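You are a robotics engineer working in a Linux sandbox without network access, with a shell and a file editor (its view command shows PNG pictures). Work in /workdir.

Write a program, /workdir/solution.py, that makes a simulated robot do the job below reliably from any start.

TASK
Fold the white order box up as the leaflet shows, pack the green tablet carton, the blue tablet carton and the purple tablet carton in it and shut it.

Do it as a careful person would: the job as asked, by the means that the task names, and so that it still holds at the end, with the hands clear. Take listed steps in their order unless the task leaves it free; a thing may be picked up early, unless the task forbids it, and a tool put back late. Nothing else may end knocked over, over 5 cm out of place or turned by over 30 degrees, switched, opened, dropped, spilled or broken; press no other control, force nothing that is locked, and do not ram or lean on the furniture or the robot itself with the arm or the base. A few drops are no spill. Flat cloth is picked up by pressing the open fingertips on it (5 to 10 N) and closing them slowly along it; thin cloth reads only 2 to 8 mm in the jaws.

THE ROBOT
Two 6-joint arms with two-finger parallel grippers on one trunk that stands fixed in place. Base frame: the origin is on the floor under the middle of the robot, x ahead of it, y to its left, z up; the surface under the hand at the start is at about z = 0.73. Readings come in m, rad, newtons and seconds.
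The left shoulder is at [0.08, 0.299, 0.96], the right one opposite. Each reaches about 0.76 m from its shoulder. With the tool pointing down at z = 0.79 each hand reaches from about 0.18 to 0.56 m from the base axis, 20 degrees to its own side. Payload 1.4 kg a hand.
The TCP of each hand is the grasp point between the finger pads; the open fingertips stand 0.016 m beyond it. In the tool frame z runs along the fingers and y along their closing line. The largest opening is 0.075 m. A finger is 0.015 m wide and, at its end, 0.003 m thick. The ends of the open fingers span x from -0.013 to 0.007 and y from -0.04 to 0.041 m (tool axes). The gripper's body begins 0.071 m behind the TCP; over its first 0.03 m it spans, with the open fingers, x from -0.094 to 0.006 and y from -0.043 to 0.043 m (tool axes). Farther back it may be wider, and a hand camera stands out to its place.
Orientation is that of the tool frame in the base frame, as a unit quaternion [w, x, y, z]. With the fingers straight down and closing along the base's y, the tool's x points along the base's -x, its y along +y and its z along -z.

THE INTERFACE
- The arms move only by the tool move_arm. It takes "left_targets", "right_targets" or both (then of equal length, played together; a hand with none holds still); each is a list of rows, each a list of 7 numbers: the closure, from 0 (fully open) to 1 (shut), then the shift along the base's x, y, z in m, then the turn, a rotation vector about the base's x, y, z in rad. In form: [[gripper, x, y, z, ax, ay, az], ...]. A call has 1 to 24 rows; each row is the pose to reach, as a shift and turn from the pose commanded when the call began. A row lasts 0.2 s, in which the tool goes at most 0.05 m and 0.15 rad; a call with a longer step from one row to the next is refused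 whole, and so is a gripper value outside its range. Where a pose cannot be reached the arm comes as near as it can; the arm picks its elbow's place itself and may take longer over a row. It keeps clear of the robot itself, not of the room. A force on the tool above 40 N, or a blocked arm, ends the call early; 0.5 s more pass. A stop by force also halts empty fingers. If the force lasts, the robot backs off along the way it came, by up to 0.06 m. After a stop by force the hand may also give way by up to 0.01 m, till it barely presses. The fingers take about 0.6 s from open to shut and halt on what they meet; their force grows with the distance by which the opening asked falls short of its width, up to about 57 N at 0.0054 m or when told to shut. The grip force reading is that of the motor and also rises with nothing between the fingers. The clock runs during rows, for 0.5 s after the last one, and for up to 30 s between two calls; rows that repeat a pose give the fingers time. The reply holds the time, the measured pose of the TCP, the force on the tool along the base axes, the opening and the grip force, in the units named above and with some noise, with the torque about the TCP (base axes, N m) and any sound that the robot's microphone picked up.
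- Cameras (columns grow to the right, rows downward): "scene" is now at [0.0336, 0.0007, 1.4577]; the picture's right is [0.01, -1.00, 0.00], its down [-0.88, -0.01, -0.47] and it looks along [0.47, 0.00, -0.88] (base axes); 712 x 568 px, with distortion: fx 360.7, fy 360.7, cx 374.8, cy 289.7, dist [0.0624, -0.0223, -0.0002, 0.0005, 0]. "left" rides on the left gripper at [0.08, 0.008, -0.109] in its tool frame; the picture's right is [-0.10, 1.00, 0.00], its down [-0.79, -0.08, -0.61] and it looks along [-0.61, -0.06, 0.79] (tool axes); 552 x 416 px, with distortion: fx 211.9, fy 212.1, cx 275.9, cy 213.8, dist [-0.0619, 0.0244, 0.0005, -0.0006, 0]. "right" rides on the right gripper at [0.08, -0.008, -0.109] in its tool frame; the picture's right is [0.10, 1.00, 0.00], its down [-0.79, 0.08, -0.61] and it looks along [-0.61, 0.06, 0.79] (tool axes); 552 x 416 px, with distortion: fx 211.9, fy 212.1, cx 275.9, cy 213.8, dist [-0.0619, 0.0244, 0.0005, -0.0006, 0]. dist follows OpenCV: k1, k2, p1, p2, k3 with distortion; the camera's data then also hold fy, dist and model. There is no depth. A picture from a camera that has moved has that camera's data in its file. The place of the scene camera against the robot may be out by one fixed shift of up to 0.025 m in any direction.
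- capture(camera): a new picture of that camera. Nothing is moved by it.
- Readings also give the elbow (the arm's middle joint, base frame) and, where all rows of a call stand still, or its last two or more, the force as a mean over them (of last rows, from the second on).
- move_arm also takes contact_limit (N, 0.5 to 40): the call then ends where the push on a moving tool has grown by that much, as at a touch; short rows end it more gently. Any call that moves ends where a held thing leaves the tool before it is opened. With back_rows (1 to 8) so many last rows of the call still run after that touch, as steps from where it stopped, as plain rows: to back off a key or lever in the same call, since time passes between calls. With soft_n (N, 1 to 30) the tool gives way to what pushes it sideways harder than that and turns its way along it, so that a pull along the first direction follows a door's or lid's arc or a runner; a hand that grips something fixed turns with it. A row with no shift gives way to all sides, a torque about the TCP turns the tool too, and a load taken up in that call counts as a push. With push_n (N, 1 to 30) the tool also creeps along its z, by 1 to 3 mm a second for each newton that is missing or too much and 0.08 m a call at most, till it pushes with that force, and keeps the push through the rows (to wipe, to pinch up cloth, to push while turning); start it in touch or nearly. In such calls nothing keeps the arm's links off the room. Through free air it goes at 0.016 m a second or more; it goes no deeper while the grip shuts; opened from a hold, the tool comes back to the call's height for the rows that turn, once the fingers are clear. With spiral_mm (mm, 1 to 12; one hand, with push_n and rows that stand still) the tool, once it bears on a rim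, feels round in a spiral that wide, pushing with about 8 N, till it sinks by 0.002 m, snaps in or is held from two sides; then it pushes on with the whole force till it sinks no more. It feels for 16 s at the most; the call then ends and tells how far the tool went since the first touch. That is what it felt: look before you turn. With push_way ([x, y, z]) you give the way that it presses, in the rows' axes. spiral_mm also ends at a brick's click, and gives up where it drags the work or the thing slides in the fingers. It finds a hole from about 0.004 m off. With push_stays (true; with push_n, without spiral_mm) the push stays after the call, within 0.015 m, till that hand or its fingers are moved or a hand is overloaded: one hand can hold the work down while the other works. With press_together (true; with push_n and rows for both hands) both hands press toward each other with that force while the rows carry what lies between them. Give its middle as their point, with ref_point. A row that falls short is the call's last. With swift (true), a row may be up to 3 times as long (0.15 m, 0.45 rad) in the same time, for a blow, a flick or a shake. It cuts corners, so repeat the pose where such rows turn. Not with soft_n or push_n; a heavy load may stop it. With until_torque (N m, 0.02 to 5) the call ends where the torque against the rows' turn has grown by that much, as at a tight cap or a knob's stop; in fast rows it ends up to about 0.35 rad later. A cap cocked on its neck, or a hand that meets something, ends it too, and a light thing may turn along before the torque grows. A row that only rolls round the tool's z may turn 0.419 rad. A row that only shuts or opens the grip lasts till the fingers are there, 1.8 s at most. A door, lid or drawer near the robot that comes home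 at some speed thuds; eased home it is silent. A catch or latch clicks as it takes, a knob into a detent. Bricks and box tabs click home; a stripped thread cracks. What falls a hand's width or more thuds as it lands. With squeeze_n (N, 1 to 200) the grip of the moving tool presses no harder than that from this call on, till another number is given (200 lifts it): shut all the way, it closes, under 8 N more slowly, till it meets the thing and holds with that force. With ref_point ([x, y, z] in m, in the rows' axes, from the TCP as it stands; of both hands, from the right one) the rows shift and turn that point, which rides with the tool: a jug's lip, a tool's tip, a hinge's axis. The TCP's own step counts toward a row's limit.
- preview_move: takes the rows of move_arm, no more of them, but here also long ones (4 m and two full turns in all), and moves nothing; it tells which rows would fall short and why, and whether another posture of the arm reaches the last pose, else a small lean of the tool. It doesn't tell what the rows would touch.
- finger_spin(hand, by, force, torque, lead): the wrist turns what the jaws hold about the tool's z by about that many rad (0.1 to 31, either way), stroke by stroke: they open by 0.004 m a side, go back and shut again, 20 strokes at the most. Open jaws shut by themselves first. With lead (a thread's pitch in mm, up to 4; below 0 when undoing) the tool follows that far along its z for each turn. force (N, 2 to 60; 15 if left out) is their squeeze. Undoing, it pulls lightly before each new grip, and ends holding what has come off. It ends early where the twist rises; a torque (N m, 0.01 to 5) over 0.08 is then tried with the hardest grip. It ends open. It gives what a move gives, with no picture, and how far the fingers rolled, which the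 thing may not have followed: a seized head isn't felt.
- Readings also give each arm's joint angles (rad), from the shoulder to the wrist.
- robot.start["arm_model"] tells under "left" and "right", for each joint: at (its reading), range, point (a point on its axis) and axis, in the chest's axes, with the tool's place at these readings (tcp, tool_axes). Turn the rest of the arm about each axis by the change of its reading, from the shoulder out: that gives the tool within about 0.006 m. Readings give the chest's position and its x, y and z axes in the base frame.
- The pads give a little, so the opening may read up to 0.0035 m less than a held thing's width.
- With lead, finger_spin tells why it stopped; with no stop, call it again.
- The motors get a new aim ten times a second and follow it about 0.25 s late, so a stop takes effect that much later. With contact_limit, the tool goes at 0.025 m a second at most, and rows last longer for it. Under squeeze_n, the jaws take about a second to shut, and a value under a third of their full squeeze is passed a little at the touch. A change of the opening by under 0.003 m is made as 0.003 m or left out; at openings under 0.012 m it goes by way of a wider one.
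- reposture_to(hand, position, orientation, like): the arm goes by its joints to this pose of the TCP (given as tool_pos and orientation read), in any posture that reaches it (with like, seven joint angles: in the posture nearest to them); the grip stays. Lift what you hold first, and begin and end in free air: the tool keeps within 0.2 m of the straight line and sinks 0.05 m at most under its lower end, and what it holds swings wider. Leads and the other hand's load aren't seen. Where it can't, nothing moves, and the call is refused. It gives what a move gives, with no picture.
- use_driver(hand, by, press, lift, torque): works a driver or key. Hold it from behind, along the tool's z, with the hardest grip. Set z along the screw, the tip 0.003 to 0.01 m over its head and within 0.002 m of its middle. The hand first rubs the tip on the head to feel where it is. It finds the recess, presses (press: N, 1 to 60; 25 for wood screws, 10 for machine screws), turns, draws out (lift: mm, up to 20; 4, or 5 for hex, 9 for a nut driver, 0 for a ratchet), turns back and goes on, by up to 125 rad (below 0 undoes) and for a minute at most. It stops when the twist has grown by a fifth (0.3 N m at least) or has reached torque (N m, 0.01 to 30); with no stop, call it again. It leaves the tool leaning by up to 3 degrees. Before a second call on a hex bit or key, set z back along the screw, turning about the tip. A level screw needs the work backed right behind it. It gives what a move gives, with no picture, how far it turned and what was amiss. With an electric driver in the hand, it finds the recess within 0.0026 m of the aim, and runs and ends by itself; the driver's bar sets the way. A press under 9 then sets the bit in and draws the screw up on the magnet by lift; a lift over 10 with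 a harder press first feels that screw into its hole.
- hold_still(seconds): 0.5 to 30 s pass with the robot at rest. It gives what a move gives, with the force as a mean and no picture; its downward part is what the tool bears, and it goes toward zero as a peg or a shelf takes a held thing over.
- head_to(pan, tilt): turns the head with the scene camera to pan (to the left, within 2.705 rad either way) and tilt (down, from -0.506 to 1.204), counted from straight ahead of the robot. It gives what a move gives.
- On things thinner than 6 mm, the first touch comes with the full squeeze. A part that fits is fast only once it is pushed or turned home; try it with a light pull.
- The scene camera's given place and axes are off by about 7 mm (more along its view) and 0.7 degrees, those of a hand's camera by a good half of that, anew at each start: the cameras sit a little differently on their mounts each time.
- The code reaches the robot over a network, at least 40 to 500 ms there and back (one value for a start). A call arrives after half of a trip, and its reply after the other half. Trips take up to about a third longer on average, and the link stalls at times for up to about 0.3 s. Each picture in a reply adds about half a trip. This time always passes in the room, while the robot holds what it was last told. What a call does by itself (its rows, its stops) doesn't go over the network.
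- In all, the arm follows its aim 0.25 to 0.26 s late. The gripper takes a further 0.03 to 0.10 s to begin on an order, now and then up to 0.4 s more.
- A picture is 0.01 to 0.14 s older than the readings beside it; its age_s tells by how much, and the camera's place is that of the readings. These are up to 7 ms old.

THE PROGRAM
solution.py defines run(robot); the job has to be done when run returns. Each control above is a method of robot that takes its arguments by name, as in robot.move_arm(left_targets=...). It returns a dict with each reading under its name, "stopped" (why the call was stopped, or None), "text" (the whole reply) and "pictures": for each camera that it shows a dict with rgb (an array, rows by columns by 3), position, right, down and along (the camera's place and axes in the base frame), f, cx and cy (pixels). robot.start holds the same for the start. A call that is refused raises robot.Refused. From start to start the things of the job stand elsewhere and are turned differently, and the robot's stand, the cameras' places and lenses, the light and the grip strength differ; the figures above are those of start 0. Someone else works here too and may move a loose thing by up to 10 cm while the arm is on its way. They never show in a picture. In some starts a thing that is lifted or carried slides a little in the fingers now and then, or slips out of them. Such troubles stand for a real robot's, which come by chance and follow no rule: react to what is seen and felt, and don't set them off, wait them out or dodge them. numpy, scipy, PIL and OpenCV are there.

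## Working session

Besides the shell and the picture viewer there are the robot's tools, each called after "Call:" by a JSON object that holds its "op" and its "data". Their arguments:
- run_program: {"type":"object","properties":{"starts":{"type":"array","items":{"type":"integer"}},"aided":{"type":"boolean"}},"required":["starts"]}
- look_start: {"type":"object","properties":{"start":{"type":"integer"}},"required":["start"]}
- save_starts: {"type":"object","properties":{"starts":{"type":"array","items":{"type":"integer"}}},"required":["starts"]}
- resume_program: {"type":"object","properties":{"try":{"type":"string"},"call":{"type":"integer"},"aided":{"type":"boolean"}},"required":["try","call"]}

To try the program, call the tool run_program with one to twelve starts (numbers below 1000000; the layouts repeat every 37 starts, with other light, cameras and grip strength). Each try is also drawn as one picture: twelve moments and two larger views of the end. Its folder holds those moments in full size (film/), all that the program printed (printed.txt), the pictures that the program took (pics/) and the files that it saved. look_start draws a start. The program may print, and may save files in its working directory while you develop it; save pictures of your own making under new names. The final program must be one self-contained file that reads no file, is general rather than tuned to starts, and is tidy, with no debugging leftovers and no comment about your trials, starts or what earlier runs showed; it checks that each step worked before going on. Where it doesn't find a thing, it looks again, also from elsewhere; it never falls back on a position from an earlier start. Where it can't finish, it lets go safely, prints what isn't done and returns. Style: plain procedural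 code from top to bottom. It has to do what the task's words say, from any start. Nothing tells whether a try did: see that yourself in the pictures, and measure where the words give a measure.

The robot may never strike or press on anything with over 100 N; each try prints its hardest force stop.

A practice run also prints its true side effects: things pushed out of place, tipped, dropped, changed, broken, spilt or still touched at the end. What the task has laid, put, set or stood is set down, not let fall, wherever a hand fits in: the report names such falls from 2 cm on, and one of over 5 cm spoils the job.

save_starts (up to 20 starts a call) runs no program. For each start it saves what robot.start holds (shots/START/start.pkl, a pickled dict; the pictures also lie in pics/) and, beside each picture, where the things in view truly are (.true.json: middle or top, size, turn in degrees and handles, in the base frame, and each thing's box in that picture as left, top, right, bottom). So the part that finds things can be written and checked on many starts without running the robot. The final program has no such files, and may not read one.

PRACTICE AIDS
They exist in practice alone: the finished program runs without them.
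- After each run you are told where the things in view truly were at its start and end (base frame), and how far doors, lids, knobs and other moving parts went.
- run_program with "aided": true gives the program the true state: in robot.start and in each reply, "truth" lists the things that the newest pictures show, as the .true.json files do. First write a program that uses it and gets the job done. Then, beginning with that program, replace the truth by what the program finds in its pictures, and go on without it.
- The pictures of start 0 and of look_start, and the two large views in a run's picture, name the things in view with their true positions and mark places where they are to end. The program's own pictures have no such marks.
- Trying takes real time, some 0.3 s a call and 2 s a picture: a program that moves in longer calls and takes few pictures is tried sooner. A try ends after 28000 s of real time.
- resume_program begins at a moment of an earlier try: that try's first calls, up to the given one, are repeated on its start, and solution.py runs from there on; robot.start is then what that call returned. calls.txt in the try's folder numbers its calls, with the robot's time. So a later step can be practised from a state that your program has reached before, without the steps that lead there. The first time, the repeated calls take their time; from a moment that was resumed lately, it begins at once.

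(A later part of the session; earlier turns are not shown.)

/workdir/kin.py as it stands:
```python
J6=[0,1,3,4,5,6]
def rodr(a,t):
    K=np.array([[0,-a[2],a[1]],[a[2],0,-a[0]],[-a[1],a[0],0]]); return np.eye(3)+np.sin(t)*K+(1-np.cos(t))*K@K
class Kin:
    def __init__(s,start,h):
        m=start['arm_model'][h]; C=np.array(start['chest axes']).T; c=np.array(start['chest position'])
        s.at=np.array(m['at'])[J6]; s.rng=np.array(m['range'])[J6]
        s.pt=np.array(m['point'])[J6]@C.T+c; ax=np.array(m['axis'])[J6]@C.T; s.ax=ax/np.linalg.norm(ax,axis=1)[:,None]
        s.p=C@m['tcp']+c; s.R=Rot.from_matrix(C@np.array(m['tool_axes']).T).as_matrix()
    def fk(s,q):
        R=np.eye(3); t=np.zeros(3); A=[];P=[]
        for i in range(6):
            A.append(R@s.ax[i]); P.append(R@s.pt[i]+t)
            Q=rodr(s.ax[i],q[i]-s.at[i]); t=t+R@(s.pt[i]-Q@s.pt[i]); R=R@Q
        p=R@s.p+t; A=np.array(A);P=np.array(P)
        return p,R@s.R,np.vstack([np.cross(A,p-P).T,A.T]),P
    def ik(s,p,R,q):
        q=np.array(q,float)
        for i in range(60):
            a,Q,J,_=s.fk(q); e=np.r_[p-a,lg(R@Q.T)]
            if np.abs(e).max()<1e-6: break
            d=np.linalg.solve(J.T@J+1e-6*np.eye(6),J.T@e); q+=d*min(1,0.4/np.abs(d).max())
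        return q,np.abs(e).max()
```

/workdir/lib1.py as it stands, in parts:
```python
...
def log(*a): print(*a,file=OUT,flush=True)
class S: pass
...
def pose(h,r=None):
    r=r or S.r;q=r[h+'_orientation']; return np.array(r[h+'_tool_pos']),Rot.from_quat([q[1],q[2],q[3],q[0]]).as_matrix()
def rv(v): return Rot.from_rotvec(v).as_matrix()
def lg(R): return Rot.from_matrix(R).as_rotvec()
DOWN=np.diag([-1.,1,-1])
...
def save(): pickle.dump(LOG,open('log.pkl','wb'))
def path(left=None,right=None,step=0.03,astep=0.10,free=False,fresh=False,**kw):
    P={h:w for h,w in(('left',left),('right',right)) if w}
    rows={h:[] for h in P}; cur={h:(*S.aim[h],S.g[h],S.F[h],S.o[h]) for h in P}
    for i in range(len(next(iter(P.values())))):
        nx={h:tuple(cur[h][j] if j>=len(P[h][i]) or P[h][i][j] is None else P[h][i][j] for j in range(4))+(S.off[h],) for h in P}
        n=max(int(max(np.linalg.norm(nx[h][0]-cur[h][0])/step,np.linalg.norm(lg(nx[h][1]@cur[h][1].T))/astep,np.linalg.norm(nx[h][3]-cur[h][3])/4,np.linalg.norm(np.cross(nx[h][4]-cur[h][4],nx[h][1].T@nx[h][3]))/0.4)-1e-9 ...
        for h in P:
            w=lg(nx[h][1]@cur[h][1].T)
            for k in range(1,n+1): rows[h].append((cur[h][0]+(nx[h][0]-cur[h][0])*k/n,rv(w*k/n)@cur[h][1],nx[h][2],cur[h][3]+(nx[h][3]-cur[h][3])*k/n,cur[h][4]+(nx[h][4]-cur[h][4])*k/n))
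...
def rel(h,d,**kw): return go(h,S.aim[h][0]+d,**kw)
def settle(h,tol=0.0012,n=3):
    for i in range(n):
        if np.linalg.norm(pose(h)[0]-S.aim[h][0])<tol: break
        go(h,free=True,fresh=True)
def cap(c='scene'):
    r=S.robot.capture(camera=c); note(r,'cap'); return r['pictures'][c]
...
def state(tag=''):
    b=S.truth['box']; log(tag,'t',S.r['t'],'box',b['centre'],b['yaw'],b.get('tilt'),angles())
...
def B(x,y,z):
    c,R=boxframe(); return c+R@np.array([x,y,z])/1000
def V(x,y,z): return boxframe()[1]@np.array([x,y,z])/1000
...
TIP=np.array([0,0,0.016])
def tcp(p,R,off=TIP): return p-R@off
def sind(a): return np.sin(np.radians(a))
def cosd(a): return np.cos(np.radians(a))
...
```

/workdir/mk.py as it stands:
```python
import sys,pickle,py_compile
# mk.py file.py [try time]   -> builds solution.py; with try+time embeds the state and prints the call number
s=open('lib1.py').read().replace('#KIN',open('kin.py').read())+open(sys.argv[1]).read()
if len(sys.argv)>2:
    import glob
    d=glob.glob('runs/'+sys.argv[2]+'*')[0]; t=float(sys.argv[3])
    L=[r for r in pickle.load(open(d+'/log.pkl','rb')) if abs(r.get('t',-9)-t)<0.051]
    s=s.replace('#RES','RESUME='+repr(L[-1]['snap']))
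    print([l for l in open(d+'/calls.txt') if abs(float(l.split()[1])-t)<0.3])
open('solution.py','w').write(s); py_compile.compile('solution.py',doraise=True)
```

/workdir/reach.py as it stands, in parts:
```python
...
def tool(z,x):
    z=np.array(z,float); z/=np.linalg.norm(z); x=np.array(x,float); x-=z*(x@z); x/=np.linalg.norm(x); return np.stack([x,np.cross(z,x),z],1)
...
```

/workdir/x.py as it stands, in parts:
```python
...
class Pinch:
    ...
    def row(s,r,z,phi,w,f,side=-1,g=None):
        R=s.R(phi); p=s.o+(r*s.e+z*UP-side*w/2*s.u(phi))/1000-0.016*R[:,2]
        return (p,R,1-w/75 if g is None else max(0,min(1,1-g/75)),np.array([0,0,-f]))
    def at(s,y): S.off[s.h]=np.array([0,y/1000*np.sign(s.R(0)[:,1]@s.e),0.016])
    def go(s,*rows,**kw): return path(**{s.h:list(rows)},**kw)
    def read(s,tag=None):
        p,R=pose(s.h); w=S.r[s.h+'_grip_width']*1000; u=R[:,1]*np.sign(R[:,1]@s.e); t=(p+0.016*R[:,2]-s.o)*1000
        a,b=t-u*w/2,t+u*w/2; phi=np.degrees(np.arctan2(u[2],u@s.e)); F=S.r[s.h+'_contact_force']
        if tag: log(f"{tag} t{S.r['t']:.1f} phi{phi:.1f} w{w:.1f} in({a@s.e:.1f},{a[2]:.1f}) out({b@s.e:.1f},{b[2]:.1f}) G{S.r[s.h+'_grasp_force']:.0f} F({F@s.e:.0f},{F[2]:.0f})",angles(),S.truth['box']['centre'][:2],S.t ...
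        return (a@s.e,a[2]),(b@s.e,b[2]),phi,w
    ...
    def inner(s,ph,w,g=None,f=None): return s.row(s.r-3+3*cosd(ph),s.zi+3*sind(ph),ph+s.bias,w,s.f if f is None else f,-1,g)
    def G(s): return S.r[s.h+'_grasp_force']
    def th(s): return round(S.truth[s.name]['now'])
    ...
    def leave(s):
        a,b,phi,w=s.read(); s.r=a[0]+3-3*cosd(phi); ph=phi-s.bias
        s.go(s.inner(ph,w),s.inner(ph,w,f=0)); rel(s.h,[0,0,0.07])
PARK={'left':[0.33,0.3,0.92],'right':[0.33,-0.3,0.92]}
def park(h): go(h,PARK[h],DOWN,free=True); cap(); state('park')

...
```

View /workdir/pics/ov.png

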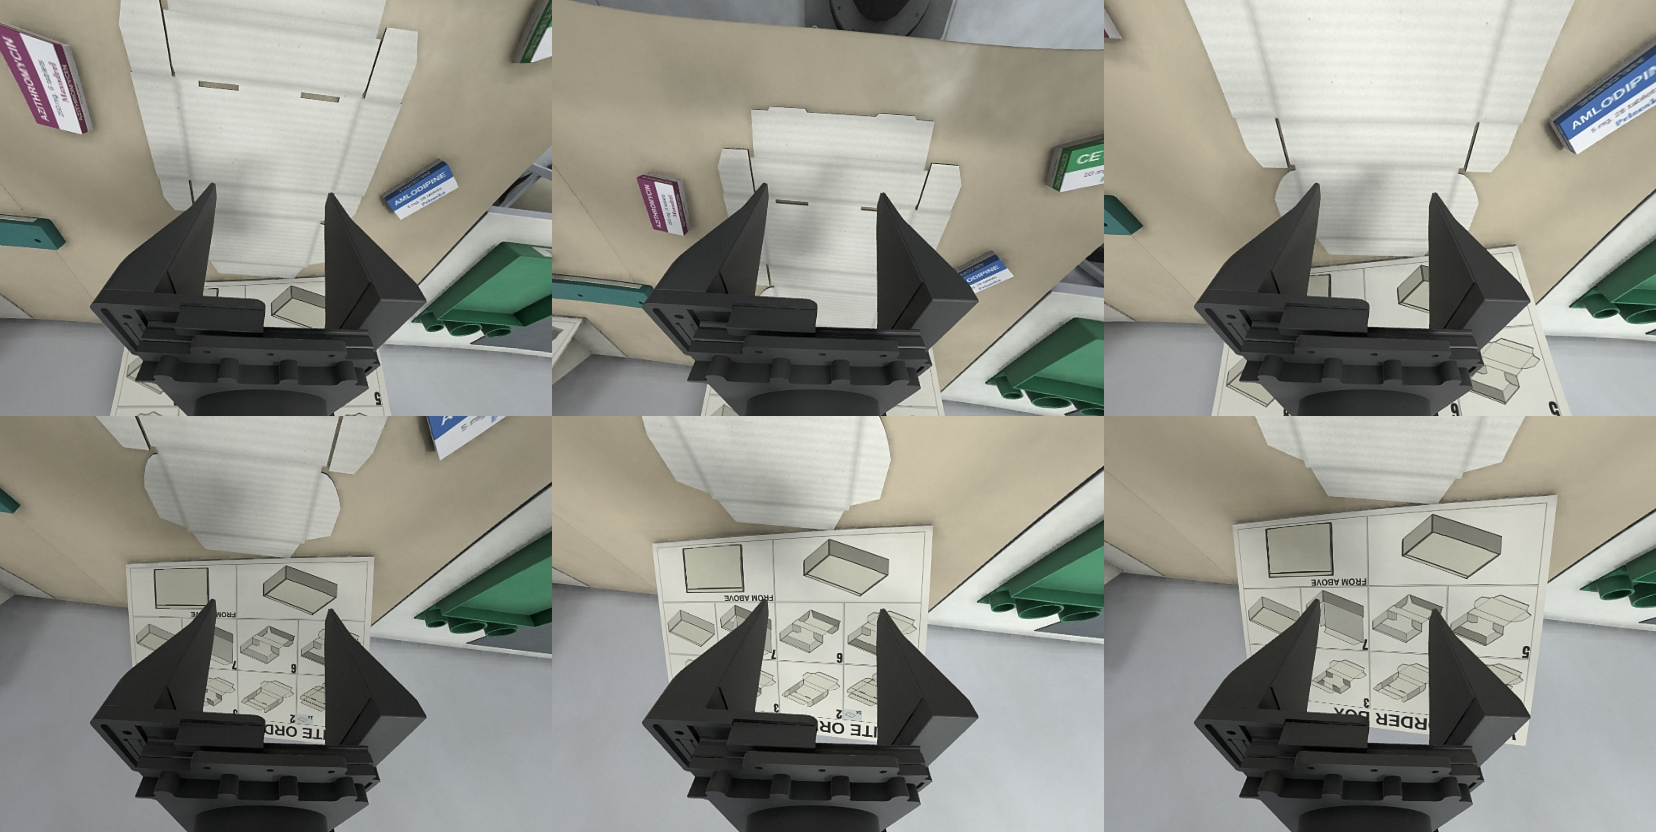

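```bash
cd /workdir && python3 - <<'E'
import json,glob
for n in (4,10,13):
    d={}
    for f in glob.glob(f'shots/{n}/pics/*.true.json'):
        for t in json.load(open(f))['things']: d[t['name']]=t
    print(n,d['white order box'])
print(d['white order box lid']); print(d['white order box inner wall']); print(d['green tablet carton']); print([k for k in d])
E
sed -i 's/def path(left=None,right=None,step=0.03/def path(left=None,right=None,step=0.025/' lib1.py
cat > e6.py <<'E'
def wedge(L,d,ph,s=1.5):
    a=np.degrees(np.arcsin(min(1,(s+d*sind(ph))/L))); return L*cosd(a)+d*cosd(ph),ph+a
def fold1(h,hinge,out,xdir,name,L,top,thmax,f=28,sq=5,grow=0):
    s=Pinch(h,hinge,out,xdir,0,name,grow)
    W=75; s.at(W/2); s.L=L; s.f=f; o=[]
    s.go(s.row(L+7,55,-7,W,0,1),free=True,squeeze_n=200); s.go(s.row(L+7,8,-7,W,0,1),free=True); settle(s.h)
    s.go(s.row(L+7,0,-7,W,0,1),s.row(L+7,0,-7,W,5,1),step=0.005); z0=s.read()[1][1]
    s.go(s.row(L+7,z0,-7,W,2,1),s.row(L-7,z0,-7,W,2,1),step=0.004); r,z=s.read()[1]; o.append(f'z0 {z0:.1f} slid {r:.1f},{z:.1f}')
    s.at(0); s.go(s.row(r,z0,-7,W,f,1)); o.append(f'zo {s.read()[1][1]:.1f}')
    for c in np.arange(-5.5,8,1.5):
        s.go(s.row(r,z0,c,W,f,1),s.row(r,z0,c,W,f,1),s.row(r,z0,c,W-4,f,1),s.row(r,z0,c,W-4,f,1)); o.append(f'{c}:{s.G():.0f}')
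        if s.G()>7: break
    a,b,phi,w=s.read(); s.r=a[0]; s.zi=a[1]; s.bias=c; d=s.d=w-L+0.7; s.at(-w/2); o.append(f'd{d:.1f} r{s.r:.0f}')
    for ph in np.linspace(0,top,6)[1:]:
        wp,tp=wedge(L,d,ph); s.go(s.inner(ph,wp,g=wp-8),squeeze_n=sq,astep=0.04); a,b,phi,w=s.read(); s.at(-w/2); o.append(f'[{ph:.0f} th{s.th()}/{tp:.0f} w{w:.0f}/{wp:.0f} G{s.G():.0f} r{a[0]:.0f}]')
    log('pry',name,*o); o=[]
    wf=(d*sind(thmax)+1.5+1.5*cosd(thmax))/sind(thmax-top)
    for wt in np.linspace(w,wf,6)[1:]:
        s.go(s.inner(top,wt),s.inner(top,wt),squeeze_n=sq+2 if wt>d*cosd(top)+12 else 18); a,b,phi,w=s.read(); s.at(-w/2); o.append(f'[th{s.th()} w{w:.0f}/{wt:.0f} G{s.G():.0f} r{a[0]:.0f}]')
    cap(h); s.go(*[s.inner(top,x) for x in np.linspace(w,60,5)[1:]],squeeze_n=200); log('  over',*o,'rest',s.th()); s.leave()
def bp(): b=S.truth['box']; return np.array([*b['centre'][:2],b['yaw']])
def drag(h,at,moves,f,w=75):
    R=DOWN; S.off[h]=TIP; p=tcp(B(*at,3),R)
    go(h,p+[0,0,.06],R,1-w/75,free=True); go(h,p+[0,0,.008],free=True); settle(h); go(h,p,step=0.005); go(h,F=[0,0,-f])
    for dx,dy,da in moves:
        b0=bp(); p0,R0=pose(h); go(h,S.aim[h][0]+[dx,dy,0],rv([0,0,np.radians(da)])@S.aim[h][1],step=0.01,astep=0.06); p1,R1=pose(h)
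        log('drag',f,(dx,dy,da),'hand',((p1-p0)*1000).round(),np.degrees(lg(R1@R0.T)[2]).round(),'box',(bp()-b0)*[1000,1000,1],'F',S.r[h+'_contact_force'])
    p=pose(h)[0]; go(h,[p[0],p[1],S.aim[h][0][2]]); go(h,F=[0,0,0]); rel(h,[0,0,.05])
def main():
    path(left=[(np.array(PARK['left']),DOWN,0)],right=[(np.array(PARK['right']),DOWN,0)],free=True); cap(); state()
    yaw=bp()[2]
    if yaw<-60 and yaw>-120:
        for h,sg,top in(('right',1,40),('left',-1,44)):
            fold1(h,(sg*86.5,0),(sg,0),(0,-1),h+' side',41,top,137,grow=0.5); park(h)
        for f in(4,10): drag('right',(0,0),[(-.04,0,0),(.04,0,0),(0,-.04,0),(0,.04,0),(0,0,20),(0,0,-20)],f); state()
    elif yaw>60 and yaw<120:
        for h,sg,top,n in(('left',1,27,'right'),('right',-1,32,'left')):
            fold1(h,(sg*82,150),(sg,0),(0,1),n+' lid wing',30,top,157,grow=0.3); park(h)
    else:
        fold1('right',(0,200.6),(0,1),(1,0),'lid flap',33,30,157); park('right')
        fold1('left',(0,-101),(0,-1),(1,0),'inner wall',43.5,40,125,grow=0.5); park('left')
E
cat ops2.py e6.py > x.py; python3 mk.py x.py; for n in 4 10 13; do python3 mock.py $n 2>&1 | tail -1;  grep UNREACH /tmp/mock/log.txt; done
```

```text
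4 {'name': 'white order box', 'centre': [0.359, 0.01, 0.731], 'size': [0.173, 0.113, 0.003], 'yaw': -93.0, 'tilt': 0, 'foot_top_z': [0.73, 0.733], 'box': [150, 121, 250, 179]}
10 {'name': 'white order box', 'centre': [0.471, -0.092, 0.731], 'size': [0.173, 0.113, 0.003], 'yaw': 96.0, 'tilt': 0, 'foot_top_z': [0.73, 0.733], 'box': [75, 164, 197, 233]}
13 {'name': 'white order box', 'centre': [0.382, 0.03, 0.731], 'size': [0.173, 0.113, 0.003], 'yaw': 170.0, 'tilt': 0, 'foot_top_z': [0.73, 0.733], 'box': [126, 95, 223, 206]}
{'name': 'white order box lid', 'centre': [0.356, -0.117, 0.731], 'moves': 'turns', 'axis': [-0.98, 0.17, 0.0], 'pivot': [0.365, -0.067, 0.731], 'now': -0.0, 'shut_open': [90.0, 0.0], 'box': [15, 92, 138, 201]}
{'name': 'white order box inner wall', 'centre': [0.403, 0.152, 0.731], 'handles': [[0.405, 0.164, 0.731]], 'moves': 'turns', 'axis': [0.98, -0.17, 0.0], 'pivot': [0.4, 0.132, 0.731], 'now': 0.0, 'shut_open': [90.0, 0.0], 'box': [246, 104, 276, 206]}
{'name': 'green tablet carton', 'centre': [0.351, 0.243, 0.738], 'size': [0.072, 0.04, 0.017], 'yaw': 105.0, 'tilt': 0, 'foot_top_z': [0.73, 0.747], 'box': [288, 98, 346, 147]}
['white order box', 'green tablet carton', 'white order box inside', 'blue tablet carton', 'purple tablet carton', 'white order box lid', 'white order box inner wall', 'white order box right lid wing', 'white order box wall top', 'white order box front wall', 'white order box lid flap', 'white order box right front ear', 'white order box back wall', 'white order box right back ear', 'white order box left lid wing', 'white order box right side']
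mock ok 67 calls 103 s
RuntimeError: unreachable
UNREACH left [ 0.3157 -0.0589  0.7613] [0.95 1.42 0.42 1.6  1.8  1.08] 7.785246092517628e-07
mock ok 41 calls 63 s
```

```bash
cd /workdir && sed -i "s/for h,sg,top,n in(('left',1,27,'right'),('right',-1,32,'left'))/for h,sg,top,n in(('right',1,27,'right'),('right',-1,32,'left'))/; s/30,top,157,grow=0.3/30,top,157,grow=0/" e6.py; cat ops2.py e6.py > x.py; python3 mk.py x.py; for n in 10; do python3 mock.py $n 2>&1 | tail -1;  grep UNREACH /tmp/mock/log.txt; done
```

```text
mock ok 41 calls 62 s
```

Call:
{"op": "run_program", "data": {"starts": [4,10,13], "aided": true}}

```text
start 4: the program crashed; ended at 37 s after 29 calls; force stops 0; side effects: order box is still touched; picture: runs/021_start4/film.png
truly, at the start (base frame, m): white order box middle [0.359, 0.01, 0.731], turned -93.0 degrees; green tablet carton middle [0.303, 0.261, 0.738], turned -142.0 degrees; white order box inside top [0.361, 0.01, 0.733], turned -93.0 degrees; blue tablet carton middle [0.516, 0.186, 0.738], turned -15.0 degrees; purple tablet carton middle [0.472, -0.189, 0.738], turned 132.0 degrees; white order box right front ear middle [0.275, -0.093, 0.731], turned to -0.0 degrees (shut 90.0, open 0.0); white order box right side middle [0.354, -0.097, 0.731], turned to 0.0 degrees (shut 90.0, open 0.0); white order box right back ear middle [0.43, -0.1, 0.731], turned to 0.0 degrees (shut 90.0, open 0.0); white order box front wall middle [0.282, 0.014, 0.731], turned to -0.0 degrees (shut 90.0, open 0.0); white order box wall top middle [0.258, 0.015, 0.731], turned to -0.0 degrees (shut 90.0, open 0.0); white order box inner wall middle [0.234, 0.016, 0.731], turned to 0.0 degrees (shut 90.0, open 0.0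); white order box back wall middle [0.436, 0.006, 0.731], turned to -0.0 degrees (shut 90.0, open 0.0); white order box left front ear middle [0.286, 0.121, 0.731], turned to -0.0 degrees (shut 90.0, open 0.0); white order box left side middle [0.364, 0.117, 0.731], turned to 0.0 degrees (shut 90.0, open 0.0); white order box right lid wing middle [0.506, -0.094, 0.731], turned to 0.0 degrees (shut 90.0, open 0.0); white order box lid middle [0.508, 0.003, 0.731], turned to -0.0 degrees (shut 90.0, open 0.0)
truly, at the end (base frame, m): white order box middle [0.361, 0.02, 0.731], turned -94.0 degrees; green tablet carton middle [0.303, 0.261, 0.738], turned -142.0 degrees; white order box inside top [0.363, 0.02, 0.733], turned -94.0 degrees; blue tablet carton middle [0.516, 0.186, 0.738], turned -15.0 degrees; purple tablet carton middle [0.472, -0.189, 0.738], turned 132.0 degrees; white order box right side middle [0.354, -0.087, 0.732], turned to 0.1 degrees (shut 90.0, open 0.0); white order box right front ear middle [0.275, -0.081, 0.732], turned to 0.0 degrees (shut 90.0, open 0.0); white order box right back ear middle [0.43, -0.092, 0.732], turned to 0.1 degrees (shut 90.0, open 0.0); white order box front wall middle [0.284, 0.025, 0.732], turned to 0.1 degrees (shut 90.0, open 0.0); white order box back wall middle [0.438, 0.015, 0.731], turned to 0.0 degrees (shut 90.0, open 0.0); white order box wall top middle [0.26, 0.027, 0.732], turned to -0.0 degrees (shut 90.0, open 0.0); white order box inner wall middle [0.237, 0.028, 0.732], turned to -0.0 degrees (shut 90.0, open 0.0); white order box right lid wing middle [0.506, -0.087, 0.732], turned to -0.0 degrees (shut 90.0, open 0.0); white order box lid middle [0.51, 0.01, 0.732], turned to -0.0 degrees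 (shut 90.0, open 0.0); white order box left side middle [0.368, 0.127, 0.732], turned to 0.1 degrees (shut 90.0, open 0.0); white order box left front ear middle [0.29, 0.132, 0.732], turned to 0.1 degrees (shut 90.0, open 0.0)
truly, parts that move: white order box right front ear turns from 90 (shut) to 0 (open) degrees: -0 at the start, -0 to -0 on the way, 0 at the end; white order box right side turns from 90 (shut) to 0 (open) degrees: 0 at the start, 0 to 13.1 on the way, 0.1 at the end; white order box right back ear turns from 90 (shut) to 0 (open) degrees: 0 at the start, 0 to 0.1 on the way, 0.1 at the end; white order box front wall turns from 90 (shut) to 0 (open) degrees: -0 at the start, -0 to 0.1 on the way, 0.1 at the end; white order box wall top turns from 90 (shut) to 0 (open) degrees: -0 at the start, -0 to -0 on the way, -0 at the end; white order box inner wall turns from 90 (shut) to 0 (open) degrees: 0 at the start, 0 to 0 on the way, -0 at the end; white order box back wall turns from 90 (shut) to 0 (open) degrees: -0 at the start, -0 to 0.2 on the way, 0 at the end; white order box left front ear turns from 90 (shut) to 0 (open) degrees: -0 at the start, -0 to 0.1 on the way, 0.1 at the end
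Traceback (most recent call last):
  File "solution.py", line 129, in run
    try: main()
         ~~~~^^
  File "solution.py", line 238, in main
    fold1(h,(sg*86.5,0),(sg,0),(0,-1),h+' side',41,top,137,grow=0.5); park(h)
    ~~~~~^^^^^^^^^^^^^^^^^^^^^^^^^^^^^^^^^^^^^^^^^^^^^^^^^^^^^^^^^^^
  File "solution.py", line 224, in fold1
    cap(h); s.go(*[s.inner(top,x) for x in np.linspace(w,60,5)[1:]],squeeze_n=200); log('  over',*o,'rest',s.th()); s.leave()
                                                                                                                    ~~~~~~~^^
  File "solution.py", line 190, in leave
    s.go(s.inner(ph,w),s.inner(ph,w,f=0)); rel(s.h,[0,0,0.07])
                                           ~~~^^^^^^^^^^^^^^^^
  File "solution.py", line 101, in rel
    def rel(h,d,**kw): return go(h,S.aim[h][0]+d,**kw)
                              ~~^^^^^^^^^^^^^^^^^^^^^^
  File "solution.py", line 100, in go
    def go(h,p=None,R=None,g=None,F=None,**kw): return path(**{h:[(None if p is None else np.array(p,float),R,g,None if F is None else np.array(F,float))]},**kw)
                                                       ~~~~^^^^^^^^^^^^^^^^^^^^^^^^^^^^^^^^^^^^^^^^^^^^^^^^^^^^^^^^^^^^^^^^^^^^^^^^^^^^^^^^^^^^^^^^^^^^^^^^^^^^^^
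  File "solution.py", line 77, in path
    if err>1e-4 or (q<K.rng[:,0]).any() or (q>K.rng[:,1]).any(): log('UNREACH',h,p,q.round(2),err); raise RuntimeError('unreachable')
                                                                                                    ^^^^^^^^^^^^^^^^^^^^^^^^^^^^^^^^^
RuntimeError: unreachable

start 10: the program ran to its end; ended at 76 s after 59 calls; force stops 1, the hardest at 40 N; side effects: none; picture: runs/021_start10/film.png
truly, at the start (base frame, m): white order box middle [0.471, -0.092, 0.731], turned 96.0 degrees; green tablet carton middle [0.333, 0.162, 0.738], turned -123.0 degrees; white order box inside top [0.469, -0.092, 0.733], turned 96.0 degrees; blue tablet carton middle [0.219, 0.185, 0.738], turned 126.0 degrees; purple tablet carton middle [0.344, -0.271, 0.738], turned -149.0 degrees; white order box left back ear middle [0.407, -0.206, 0.731], turned to 0.0 degrees (shut 90.0, open 0.0); white order box left lid wing middle [0.331, -0.205, 0.731], turned to 0.0 degrees (shut 90.0, open 0.0); white order box left side middle [0.483, -0.198, 0.731], turned to 0.0 degrees (shut 90.0, open 0.0); white order box back wall middle [0.394, -0.1, 0.731], turned to -0.0 degrees (shut 90.0, open 0.0); white order box lid middle [0.323, -0.108, 0.731], turned to -0.0 degrees (shut 90.0, open 0.0); white order box right back ear middle [0.383, 0.006, 0.731], turned to 0.0 degrees (shut 90.0, open 0.0); white order box right side middle [0.459, 0.015, 0.731], turned to 0.0 degrees (shut 90.0, open 0.0); grooved post middle [0.343, -0.474, 0.794], turned -90.0 degrees; white order box right lid wing middle [0.309, -0.012, 0.731], turned to 0.0 degrees (shut 90.0, open 0.0); white order box lid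 flap middle [0.256, -0.116, 0.731], turned to 0.0 degrees (shut 90.0, open 0.0); white order box left front ear middle [0.561, -0.189, 0.731], turned to -0.0 degrees (shut 90.0, open 0.0)
truly, at the end (base frame, m): white order box middle [0.473, -0.089, 0.732], turned 96.0 degrees; green tablet carton middle [0.333, 0.162, 0.738], turned -123.0 degrees; white order box inside top [0.471, -0.09, 0.733], turned 96.0 degrees; blue tablet carton middle [0.219, 0.185, 0.738], turned 126.0 degrees; purple tablet carton middle [0.344, -0.271, 0.738], turned -149.0 degrees; grooved post middle [0.343, -0.474, 0.794], turned -90.0 degrees; white order box left lid wing middle [0.332, -0.201, 0.732], turned to 0.8 degrees (shut 90.0, open 0.0); white order box left back ear middle [0.407, -0.204, 0.732], turned to 0.0 degrees (shut 90.0, open 0.0); grooved post middle [0.343, -0.53, 0.794], turned -90.0 degrees; white order box left side middle [0.483, -0.196, 0.732], turned to 0.0 degrees (shut 90.0, open 0.0); white order box lid middle [0.324, -0.105, 0.731], turned to 0.1 degrees (shut 90.0, open 0.0); white order box lid flap middle [0.257, -0.111, 0.732], turned to 0.3 degrees (shut 90.0, open 0.0); white order box back wall middle [0.396, -0.097, 0.732], turned to -0.1 degrees (shut 90.0, open 0.0); peg board middle [0.343, -0.53, 0.744], turned -90.0 degrees; battery middle [0.453, -0.523, 0.755], turned -90.0 degrees; grooved post middle [0.343, -0.586, 0.794], turned -90.0 degrees
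truly, parts that move: white order box left back ear turns from 90 (shut) to 0 (open) degrees: 0 at the start, 0 to 0 on the way, 0 at the end; white order box left lid wing turns from 90 (shut) to 0 (open) degrees: 0 at the start, 0 to 0.8 on the way, 0.8 at the end; white order box left side turns from 90 (shut) to 0 (open) degrees: 0 at the start, 0 to 0 on the way, 0 at the end; white order box back wall turns from 90 (shut) to 0 (open) degrees: -0 at the start, -0.2 to -0 on the way, -0.1 at the end; white order box lid turns from 90 (shut) to 0 (open) degrees: -0 at the start, -0 to 0.1 on the way, 0.1 at the end; white order box right back ear turns from 90 (shut) to 0 (open) degrees: 0 at the start, 0 to 0 on the way, 0 at the end; white order box right side turns from 90 (shut) to 0 (open) degrees: 0 at the start, 0 to 0 on the way, 0 at the end; white order box right lid wing turns from 90 (shut) to 0 (open) degrees: 0 at the start, 0 to 0.7 on the way, 0.7 at the end

start 13: the program ran to its end; ended at 88 s after 68 calls; force stops 0; side effects: none; picture: runs/021_start13/film.png
truly, at the start (base frame, m): white order box middle [0.382, 0.03, 0.731], turned 170.0 degrees; green tablet carton middle [0.351, 0.243, 0.738], turned 105.0 degrees; white order box inside top [0.381, 0.028, 0.733], turned 170.0 degrees; blue tablet carton middle [0.487, 0.234, 0.738], turned -141.0 degrees; purple tablet carton middle [0.524, -0.239, 0.738], turned -83.0 degrees; white order box lid middle [0.356, -0.117, 0.731], turned to -0.0 degrees (shut 90.0, open 0.0); white order box inner wall middle [0.403, 0.152, 0.731], turned to 0.0 degrees (shut 90.0, open 0.0); white order box right lid wing middle [0.26, -0.103, 0.731], turned to 0.0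 degrees (shut 90.0, open 0.0); white order box wall top middle [0.399, 0.129, 0.731], turned to -0.0 degrees (shut 90.0, open 0.0); white order box front wall middle [0.395, 0.106, 0.731], turned to -0.0 degrees (shut 90.0, open 0.0); white order box lid flap middle [0.344, -0.184, 0.731], turned to 0.0 degrees (shut 90.0, open 0.0); white order box right front ear middle [0.29, 0.126, 0.731], turned to -0.0 degrees (shut 90.0, open 0.0); white order box back wall middle [0.368, -0.046, 0.731], turned to -0.0 degrees (shut 90.0, open 0.0); white order box right back ear middle [0.263, -0.027, 0.731], turned to 0.0 degrees (shut 90.0, open 0.0); white order box left lid wing middle [0.451, -0.136, 0.731], turned to 0.0 degrees (shut 90.0, open 0.0); white order box right side middle [0.276, 0.048, 0.731], turned to 0.0 degrees (shut 90.0, open 0.0)
truly, at the end (base frame, m): white order box middle [0.387, 0.026, 0.732], turned 170.0 degrees; green tablet carton middle [0.351, 0.243, 0.738], turned 105.0 degrees; white order box inside top [0.387, 0.025, 0.733], turned 170.0 degrees; blue tablet carton middle [0.487, 0.234, 0.738], turned -141.0 degrees; purple tablet carton middle [0.524, -0.239, 0.738], turned -83.0 degrees; grooved post middle [0.393, -0.424, 0.794], turned -90.0 degrees; white order box lid flap middle [0.351, -0.188, 0.732], turned to 0.3 degrees (shut 90.0, open 0.0); grooved post middle [0.393, -0.48, 0.794], turned -90.0 degrees; white order box inner wall middle [0.408, 0.149, 0.733], turned to 0.0 degrees (shut 90.0, open 0.0); white order box right front ear middle [0.295, 0.122, 0.732], turned to 0.2 degrees (shut 90.0, open 0.0); white order box lid middle [0.362, -0.121, 0.732], turned to 0.0 degrees (shut 90.0, open 0.0); white order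 box wall top middle [0.404, 0.126, 0.732], turned to 0.8 degrees (shut 90.0, open 0.0); peg board middle [0.393, -0.48, 0.744], turned -90.0 degrees; grooved post middle [0.393, -0.536, 0.794], turned -90.0 degrees; white order box left lid wing middle [0.457, -0.139, 0.732], turned to 0.3 degrees (shut 90.0, open 0.0); white order box right lid wing middle [0.267, -0.107, 0.732], turned to 0.2 degrees (shut 90.0, open 0.0)
truly, parts that move: white order box lid turns from 90 (shut) to 0 (open) degrees: -0 at the start, -0 to 0.1 on the way, 0 at the end; white order box inner wall turns from 90 (shut) to 0 (open) degrees: 0 at the start, 0 to 0 on the way, 0 at the end; white order box right lid wing turns from 90 (shut) to 0 (open) degrees: 0 at the start, 0 to 0.2 on the way, 0.2 at the end; white order box wall top turns from 90 (shut) to 0 (open) degrees: -0 at the start, -0 to 0.8 on the way, 0.8 at the end; white order box front wall turns from 90 (shut) to 0 (open) degrees: -0 at the start, -0 to 0.6 on the way, 0.6 at the end; white order box lid flap turns from 90 (shut) to 0 (open) degrees: 0 at the start, 0 to 0.7 on the way, 0.3 at the end; white order box right front ear turns from 90 (shut) to 0 (open) degrees: -0 at the start, -0 to 0.2 on the way, 0.2 at the end; white order box back wall turns from 90 (shut) to 0 (open) degrees: -0 at the start, -0.2 to -0 on the way, -0 at the end
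```

```bash
cd /workdir && for n in 4 10 13; do cut -c1-420 runs/021_start$n/log.txt; done; ls runs/021_start10/pics; rm -f pics/ov.png; python3 -c "
import cv2,numpy as np,glob
f=sorted(glob.glob('runs/021_start*/pics/0[1-9]*_[lr]*.png'));print(f)
ims=[cv2.imread(x) for x in f][:6]; ims+=[ims[0]*0]*(6-len(ims))
cv2.imwrite('pics/ov.png',np.vstack([np.hstack(ims[:3]),np.hstack(ims[3:])]))"
```

```text
 t 2.3 box [0.359, 0.01, 0.731] -93.0 0 
pry right side z0 0.2 slid 36.1,0.5 zo -0.5 -5.5:0 -4.0:0 -2.5:0 -1.0:0 0.5:6 2.0:12 d32.8 r-37 [8 th13/17 w72/73 G4 r-36] [16 th0/31 w63/71 G0 r-36] [24 th0/45 w59/68 G0 r-38] [32 th0/59 w55/64 G0 r-40] [40 th0/73 w50/59 G0 r-41]
  over [th0 w45/44 G0 r-42] [th0 w40/39 G0 r-42] [th0 w31/34 G0 r-41] [th0 w26/28 G0 r-42] [th0 w21/23 G0 r-42] rest 0
UNREACH right [ 0.3517 -0.0475  0.8323] [0.89 1.1  0.92 1.58 2.2  0.99] 5.684505088865421e-10
 t 1.8 box [0.471, -0.092, 0.731] 96.0 0 
pry right lid wing z0 0.6 slid 32.6,1.5 zo -1.2 -5.5:0 -4.0:0 -2.5:4 -1.0:6 0.5:8 d42.8 r-45 [5 th1/16 w64/72 G0 r-43] [11 th1/29 w63/70 G0 r-44] [16 th1/43 w59/68 G0 r-44] [22 th1/57 w55/64 G0 r-45] [27 th1/71 w51/60 G0 r-45]
  over [th1 w47/45 G0 r-46] [th1 w39/40 G0 r-45] [th1 w34/34 G0 r-45] [th1 w28/28 G0 r-45] [th1 w24/22 G0 r-45] rest 1
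park t 40.3 box [0.472, -0.089, 0.732] 97.0 0 Rw=1
   STOP stopped in row 4 (right hand): the force on the tool passed its limit at 40 N (the readings are from after the stop); the commanded pose is now the measured one ['stopped in row 4 (right hand): the force on the tool passed its limit at 40 N (the readings are from after the stop); the commanded pose is now the measured one']
pry left lid wing z0 0.4 slid 28.7,0.6 zo -0.3 -5.5:0 -4.0:5 -2.5:3 -1.0:7 d42.8 r-42 [6 th1/18 w71/72 G0 r-42] [13 th1/34 w62/70 G0 r-41] [19 th1/50 w58/66 G0 r-42] [26 th1/67 w54/61 G0 r-42] [32 th1/86 w46/54 G0 r-42]
  over [th1 w41/41 G0 r-42] [th1 w37/36 G0 r-43] [th1 w30/31 G0 r-42] [th1 w26/26 G0 r-42] [th1 w21/21 G0 r-42] rest 1
park t 76.1 box [0.473, -0.089, 0.732] 96.0 0 Rw=1 Lw=1
 t 2.3 box [0.382, 0.03, 0.731] 170.0 0 
pry lid flap z0 -1.2 slid 36.5,-0.7 zo -2.1 -5.5:0 -4.0:0 -2.5:0 -1.0:6 0.5:6 2.0:3 3.5:3 5.0:0 6.5:0 d38.1 r-38 [6 th0/16 w60/70 G0 r-37] [12 th0/29 w61/69 G0 r-38] [18 th0/42 w57/66 G0 r-39] [24 th0/55 w54/63 G0 r-40] [30 th0/69 w49/59 G0 r-41]
  over [th0 w44/43 G0 r-41] [th0 w35/37 G0 r-42] [th0 w30/31 G0 r-42] [th0 w26/25 G0 r-42] [th0 w19/19 G0 r-42] rest 0
park t 44.8 box [0.381, 0.029, 0.732] 170.0 0 
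pry inner wall z0 -0.7 slid 47.0,-0.2 zo -3.6 -5.5:1 -4.0:6 -2.5:7 -1.0:6 0.5:0 2.0:0 3.5:0 5.0:0 6.5:0 d28.2 r-27 [8 th0/15 w64/71 G0 r-27] [16 th0/28 w60/70 G0 r-29] [24 th0/41 w60/67 G0 r-31] [32 th0/54 w55/64 G0 r-32] [40 th0/67 w50/60 G0 r-33]
  over [th0 w45/45 G0 r-34] [th0 w40/39 G0 r-33] [th0 w35/34 G0 r-33] [th0 w30/29 G0 r-33] [th0 w24/24 G0 r-33] rest 0
park t 87.5 box [0.387, 0.026, 0.732] 170.0 0 fw=1 wt=1
000_left.json
000_left.png
000_right.json
000_right.png
000_scene.json
000_scene.png
002_scene.json
002_scene.png
031_right.json
031_right.png
037_scene.json
037_scene.png
065_right.json
065_right.png
071_scene.json
071_scene.png
['runs/021_start10/pics/031_right.png', 'runs/021_start10/pics/065_right.png', 'runs/021_start13/pics/036_right.png', 'runs/021_start13/pics/076_left.png', 'runs/021_start4/pics/032_right.png']
```

View /workdir/pics/ov.png

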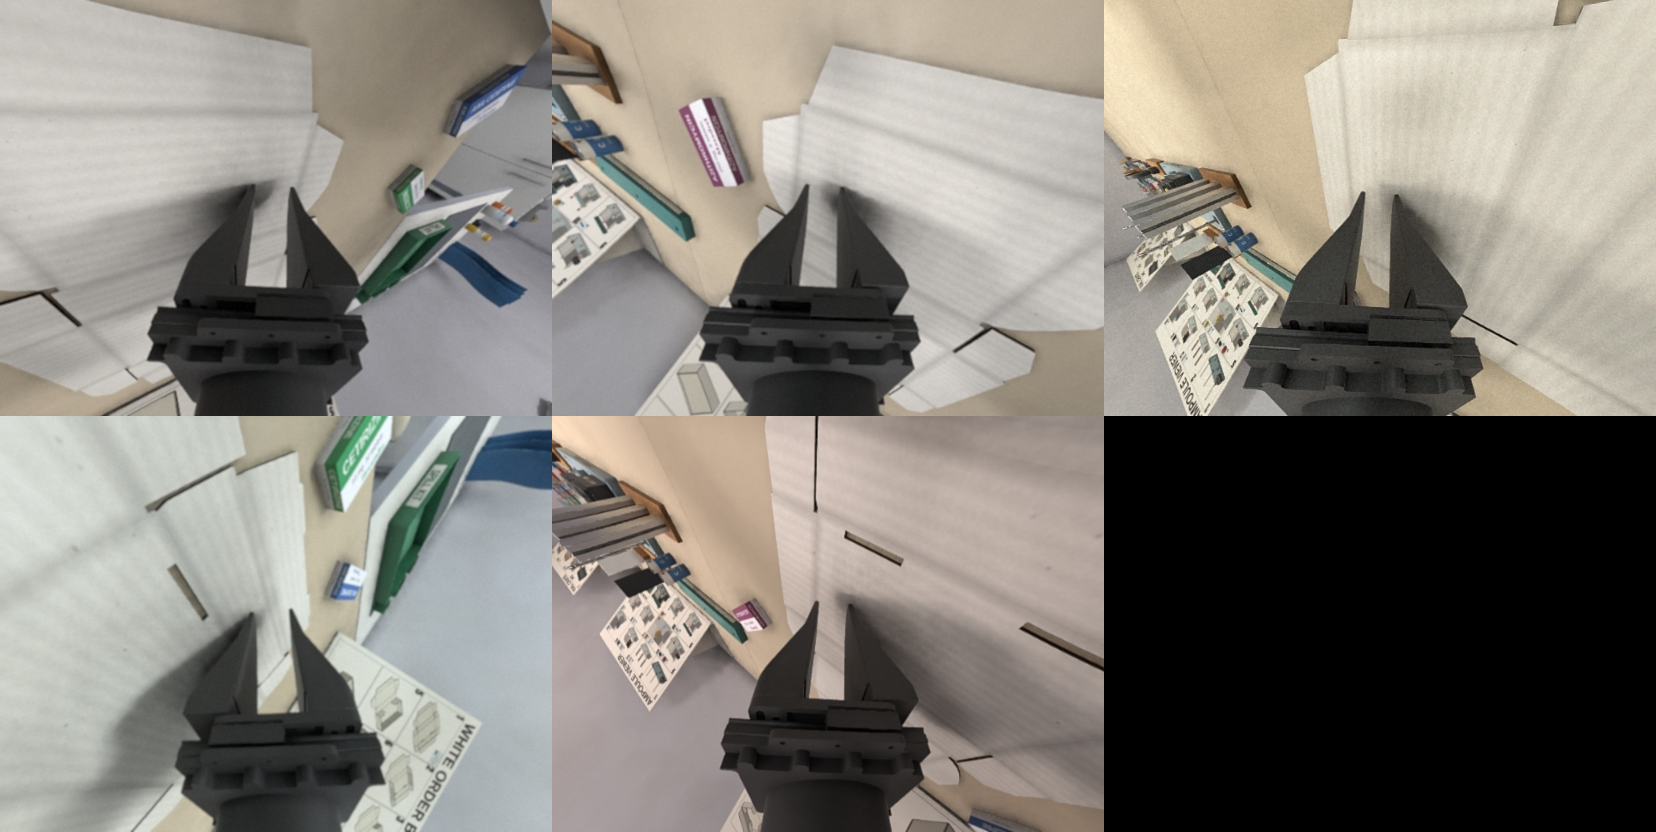

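```bash
cd /workdir
cat > ops3.py <<'E'
UP=np.array([0,0,1.])
PARK={'left':[0.33,0.3,0.92],'right':[0.33,-0.3,0.92]}
def other(h): return 'left' if h=='right' else 'right'
def park(*hs):
    path(**{h:[(np.array(PARK[h]),DOWN,0,np.zeros(3))] for h in hs},free=True); cap(); state('park')
def th(n): return round(S.truth[n]['now'])
class Hinge:
    # r outward (mm), z up (mm); phi>0: top of tool leans inward; lean>0: top of tool toward its camera side
    def __init__(s,h,hinge,out,xdir,L,name,lean=0):
        s.h=h; s.L=L; s.name=name; s.o=B(*hinge,0); s.e=V(*out,0)*1000; s.x=V(*xdir,0)*1000; s.lean=lean
    def R(s,phi): return tool(sind(phi)*s.e-cosd(phi)*UP,s.x)@rv([0,-np.radians(s.lean),0])
    def off(s,w): return np.array([0.005 if s.lean>8 else 0,w/2000*np.sign(s.R(0)[:,1]@s.e),0.016])
    def row(s,r,z,phi,w,F=(0,0)):
        R=s.R(phi); S.off[s.h]=s.off(w)
        return (s.o+(r*s.e+z*UP)/1000-R@s.off(w),R,1-w/75,F[0]*s.e+F[1]*UP)
    def go(s,*rows,**kw): return path(**{s.h:list(rows)},**kw)
    def tip(s):
        p,R=pose(s.h); t=(p+R@s.off(S.r[s.h+'_grip_width']*1000)-s.o)*1000; return np.array([t@s.e,t[2]])
def press(h,at,away,xdir,f=22,tilt=35,lean=0):
    R=tool(-sind(tilt)*V(*away,0)*1000-cosd(tilt)*UP,V(*xdir,0))@rv([0,-np.radians(lean),0]); S.off[h]=TIP; p=tcp(B(*at,3),R)
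    go(h,p+[0,0,.07],R,1,[0,0,0],free=True); go(h,p+[0,0,.008],free=True); settle(h); go(h,p,step=0.005); go(h,F=[0,0,-f])
def unpress(h):
    p=pose(h)[0]; go(h,[p[0],p[1],S.aim[h][0][2]]); go(h,F=[0,0,0]); rel(h,[0,0,.07])
E
cat > e6.py <<'E'
def trial(s,phi,lean,N,top=17,w=75):
    s.lean=lean; L=s.L
    s.go(s.row(L+8,12,phi,w),free=True); settle(s.h)
    s.go(s.row(L+8,1,phi,w),s.row(L+8,1,phi,w,(0,-5)),step=0.005); z0=s.tip()[1]
    s.go(s.row(L+8,z0,phi,w,(0,-2)),s.row(L,z0,phi,w,(-N,-2)),s.row(L,z0,phi,w,(-N,-2))); r,z=s.tip()
    arc=lambda t,n:s.row(r-L+L*cosd(t),z0+L*sind(t),phi,w,(-n*cosd(t),-n*sind(t)+t/12))
    s.go(*[arc(t,N) for t in np.linspace(0,top,6)]); t1=th(s.name); a=s.tip(); s.go(arc(top,N),arc(top,N),arc(top,N)); t2=th(s.name)
    log(f'phi{phi} lean{lean} N{N}: z0 {z0:.1f} at {r:.1f},{z:.1f} -> {a.round(1)} th {t1} {t2}')
    s.go(arc(top,0),s.row(L+8,14,phi,w))
def main():
    park('left','right'); yaw=S.truth['box']['yaw']
    if -120<yaw<-60: press('left',(-30,0),(-1,0),(0,-1)); s=Hinge('right',(86.5,0),(1,0),(0,-1),41,'right side')
    elif 60<yaw<120: press('left',(30,140),(1,0),(0,1)); s=Hinge('right',(-82,150),(-1,0),(0,1),30,'left lid wing')
    else: press('left',(0,110),(0,-1),(1,0),tilt=40); s=Hinge('right',(0,200.6),(0,1),(1,0),33,'lid flap')
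    s.go(s.row(s.L+8,60,-10,75),free=True)
    for lean in(0,14,28) if not 60<yaw<120 else (0,-8,8):
        for phi in(-10,-25):
            for N in(7,13): trial(s,phi,lean,N)
    state()
E
cat ops3.py e6.py > x.py; python3 mk.py x.py; for n in 4 10 13; do python3 mock.py $n 2>&1 | tail -1;  grep UNREACH /tmp/mock/log.txt; done
```

```text
mock ok 78 calls 123 s
mock ok 78 calls 123 s
mock ok 78 calls 123 s
```

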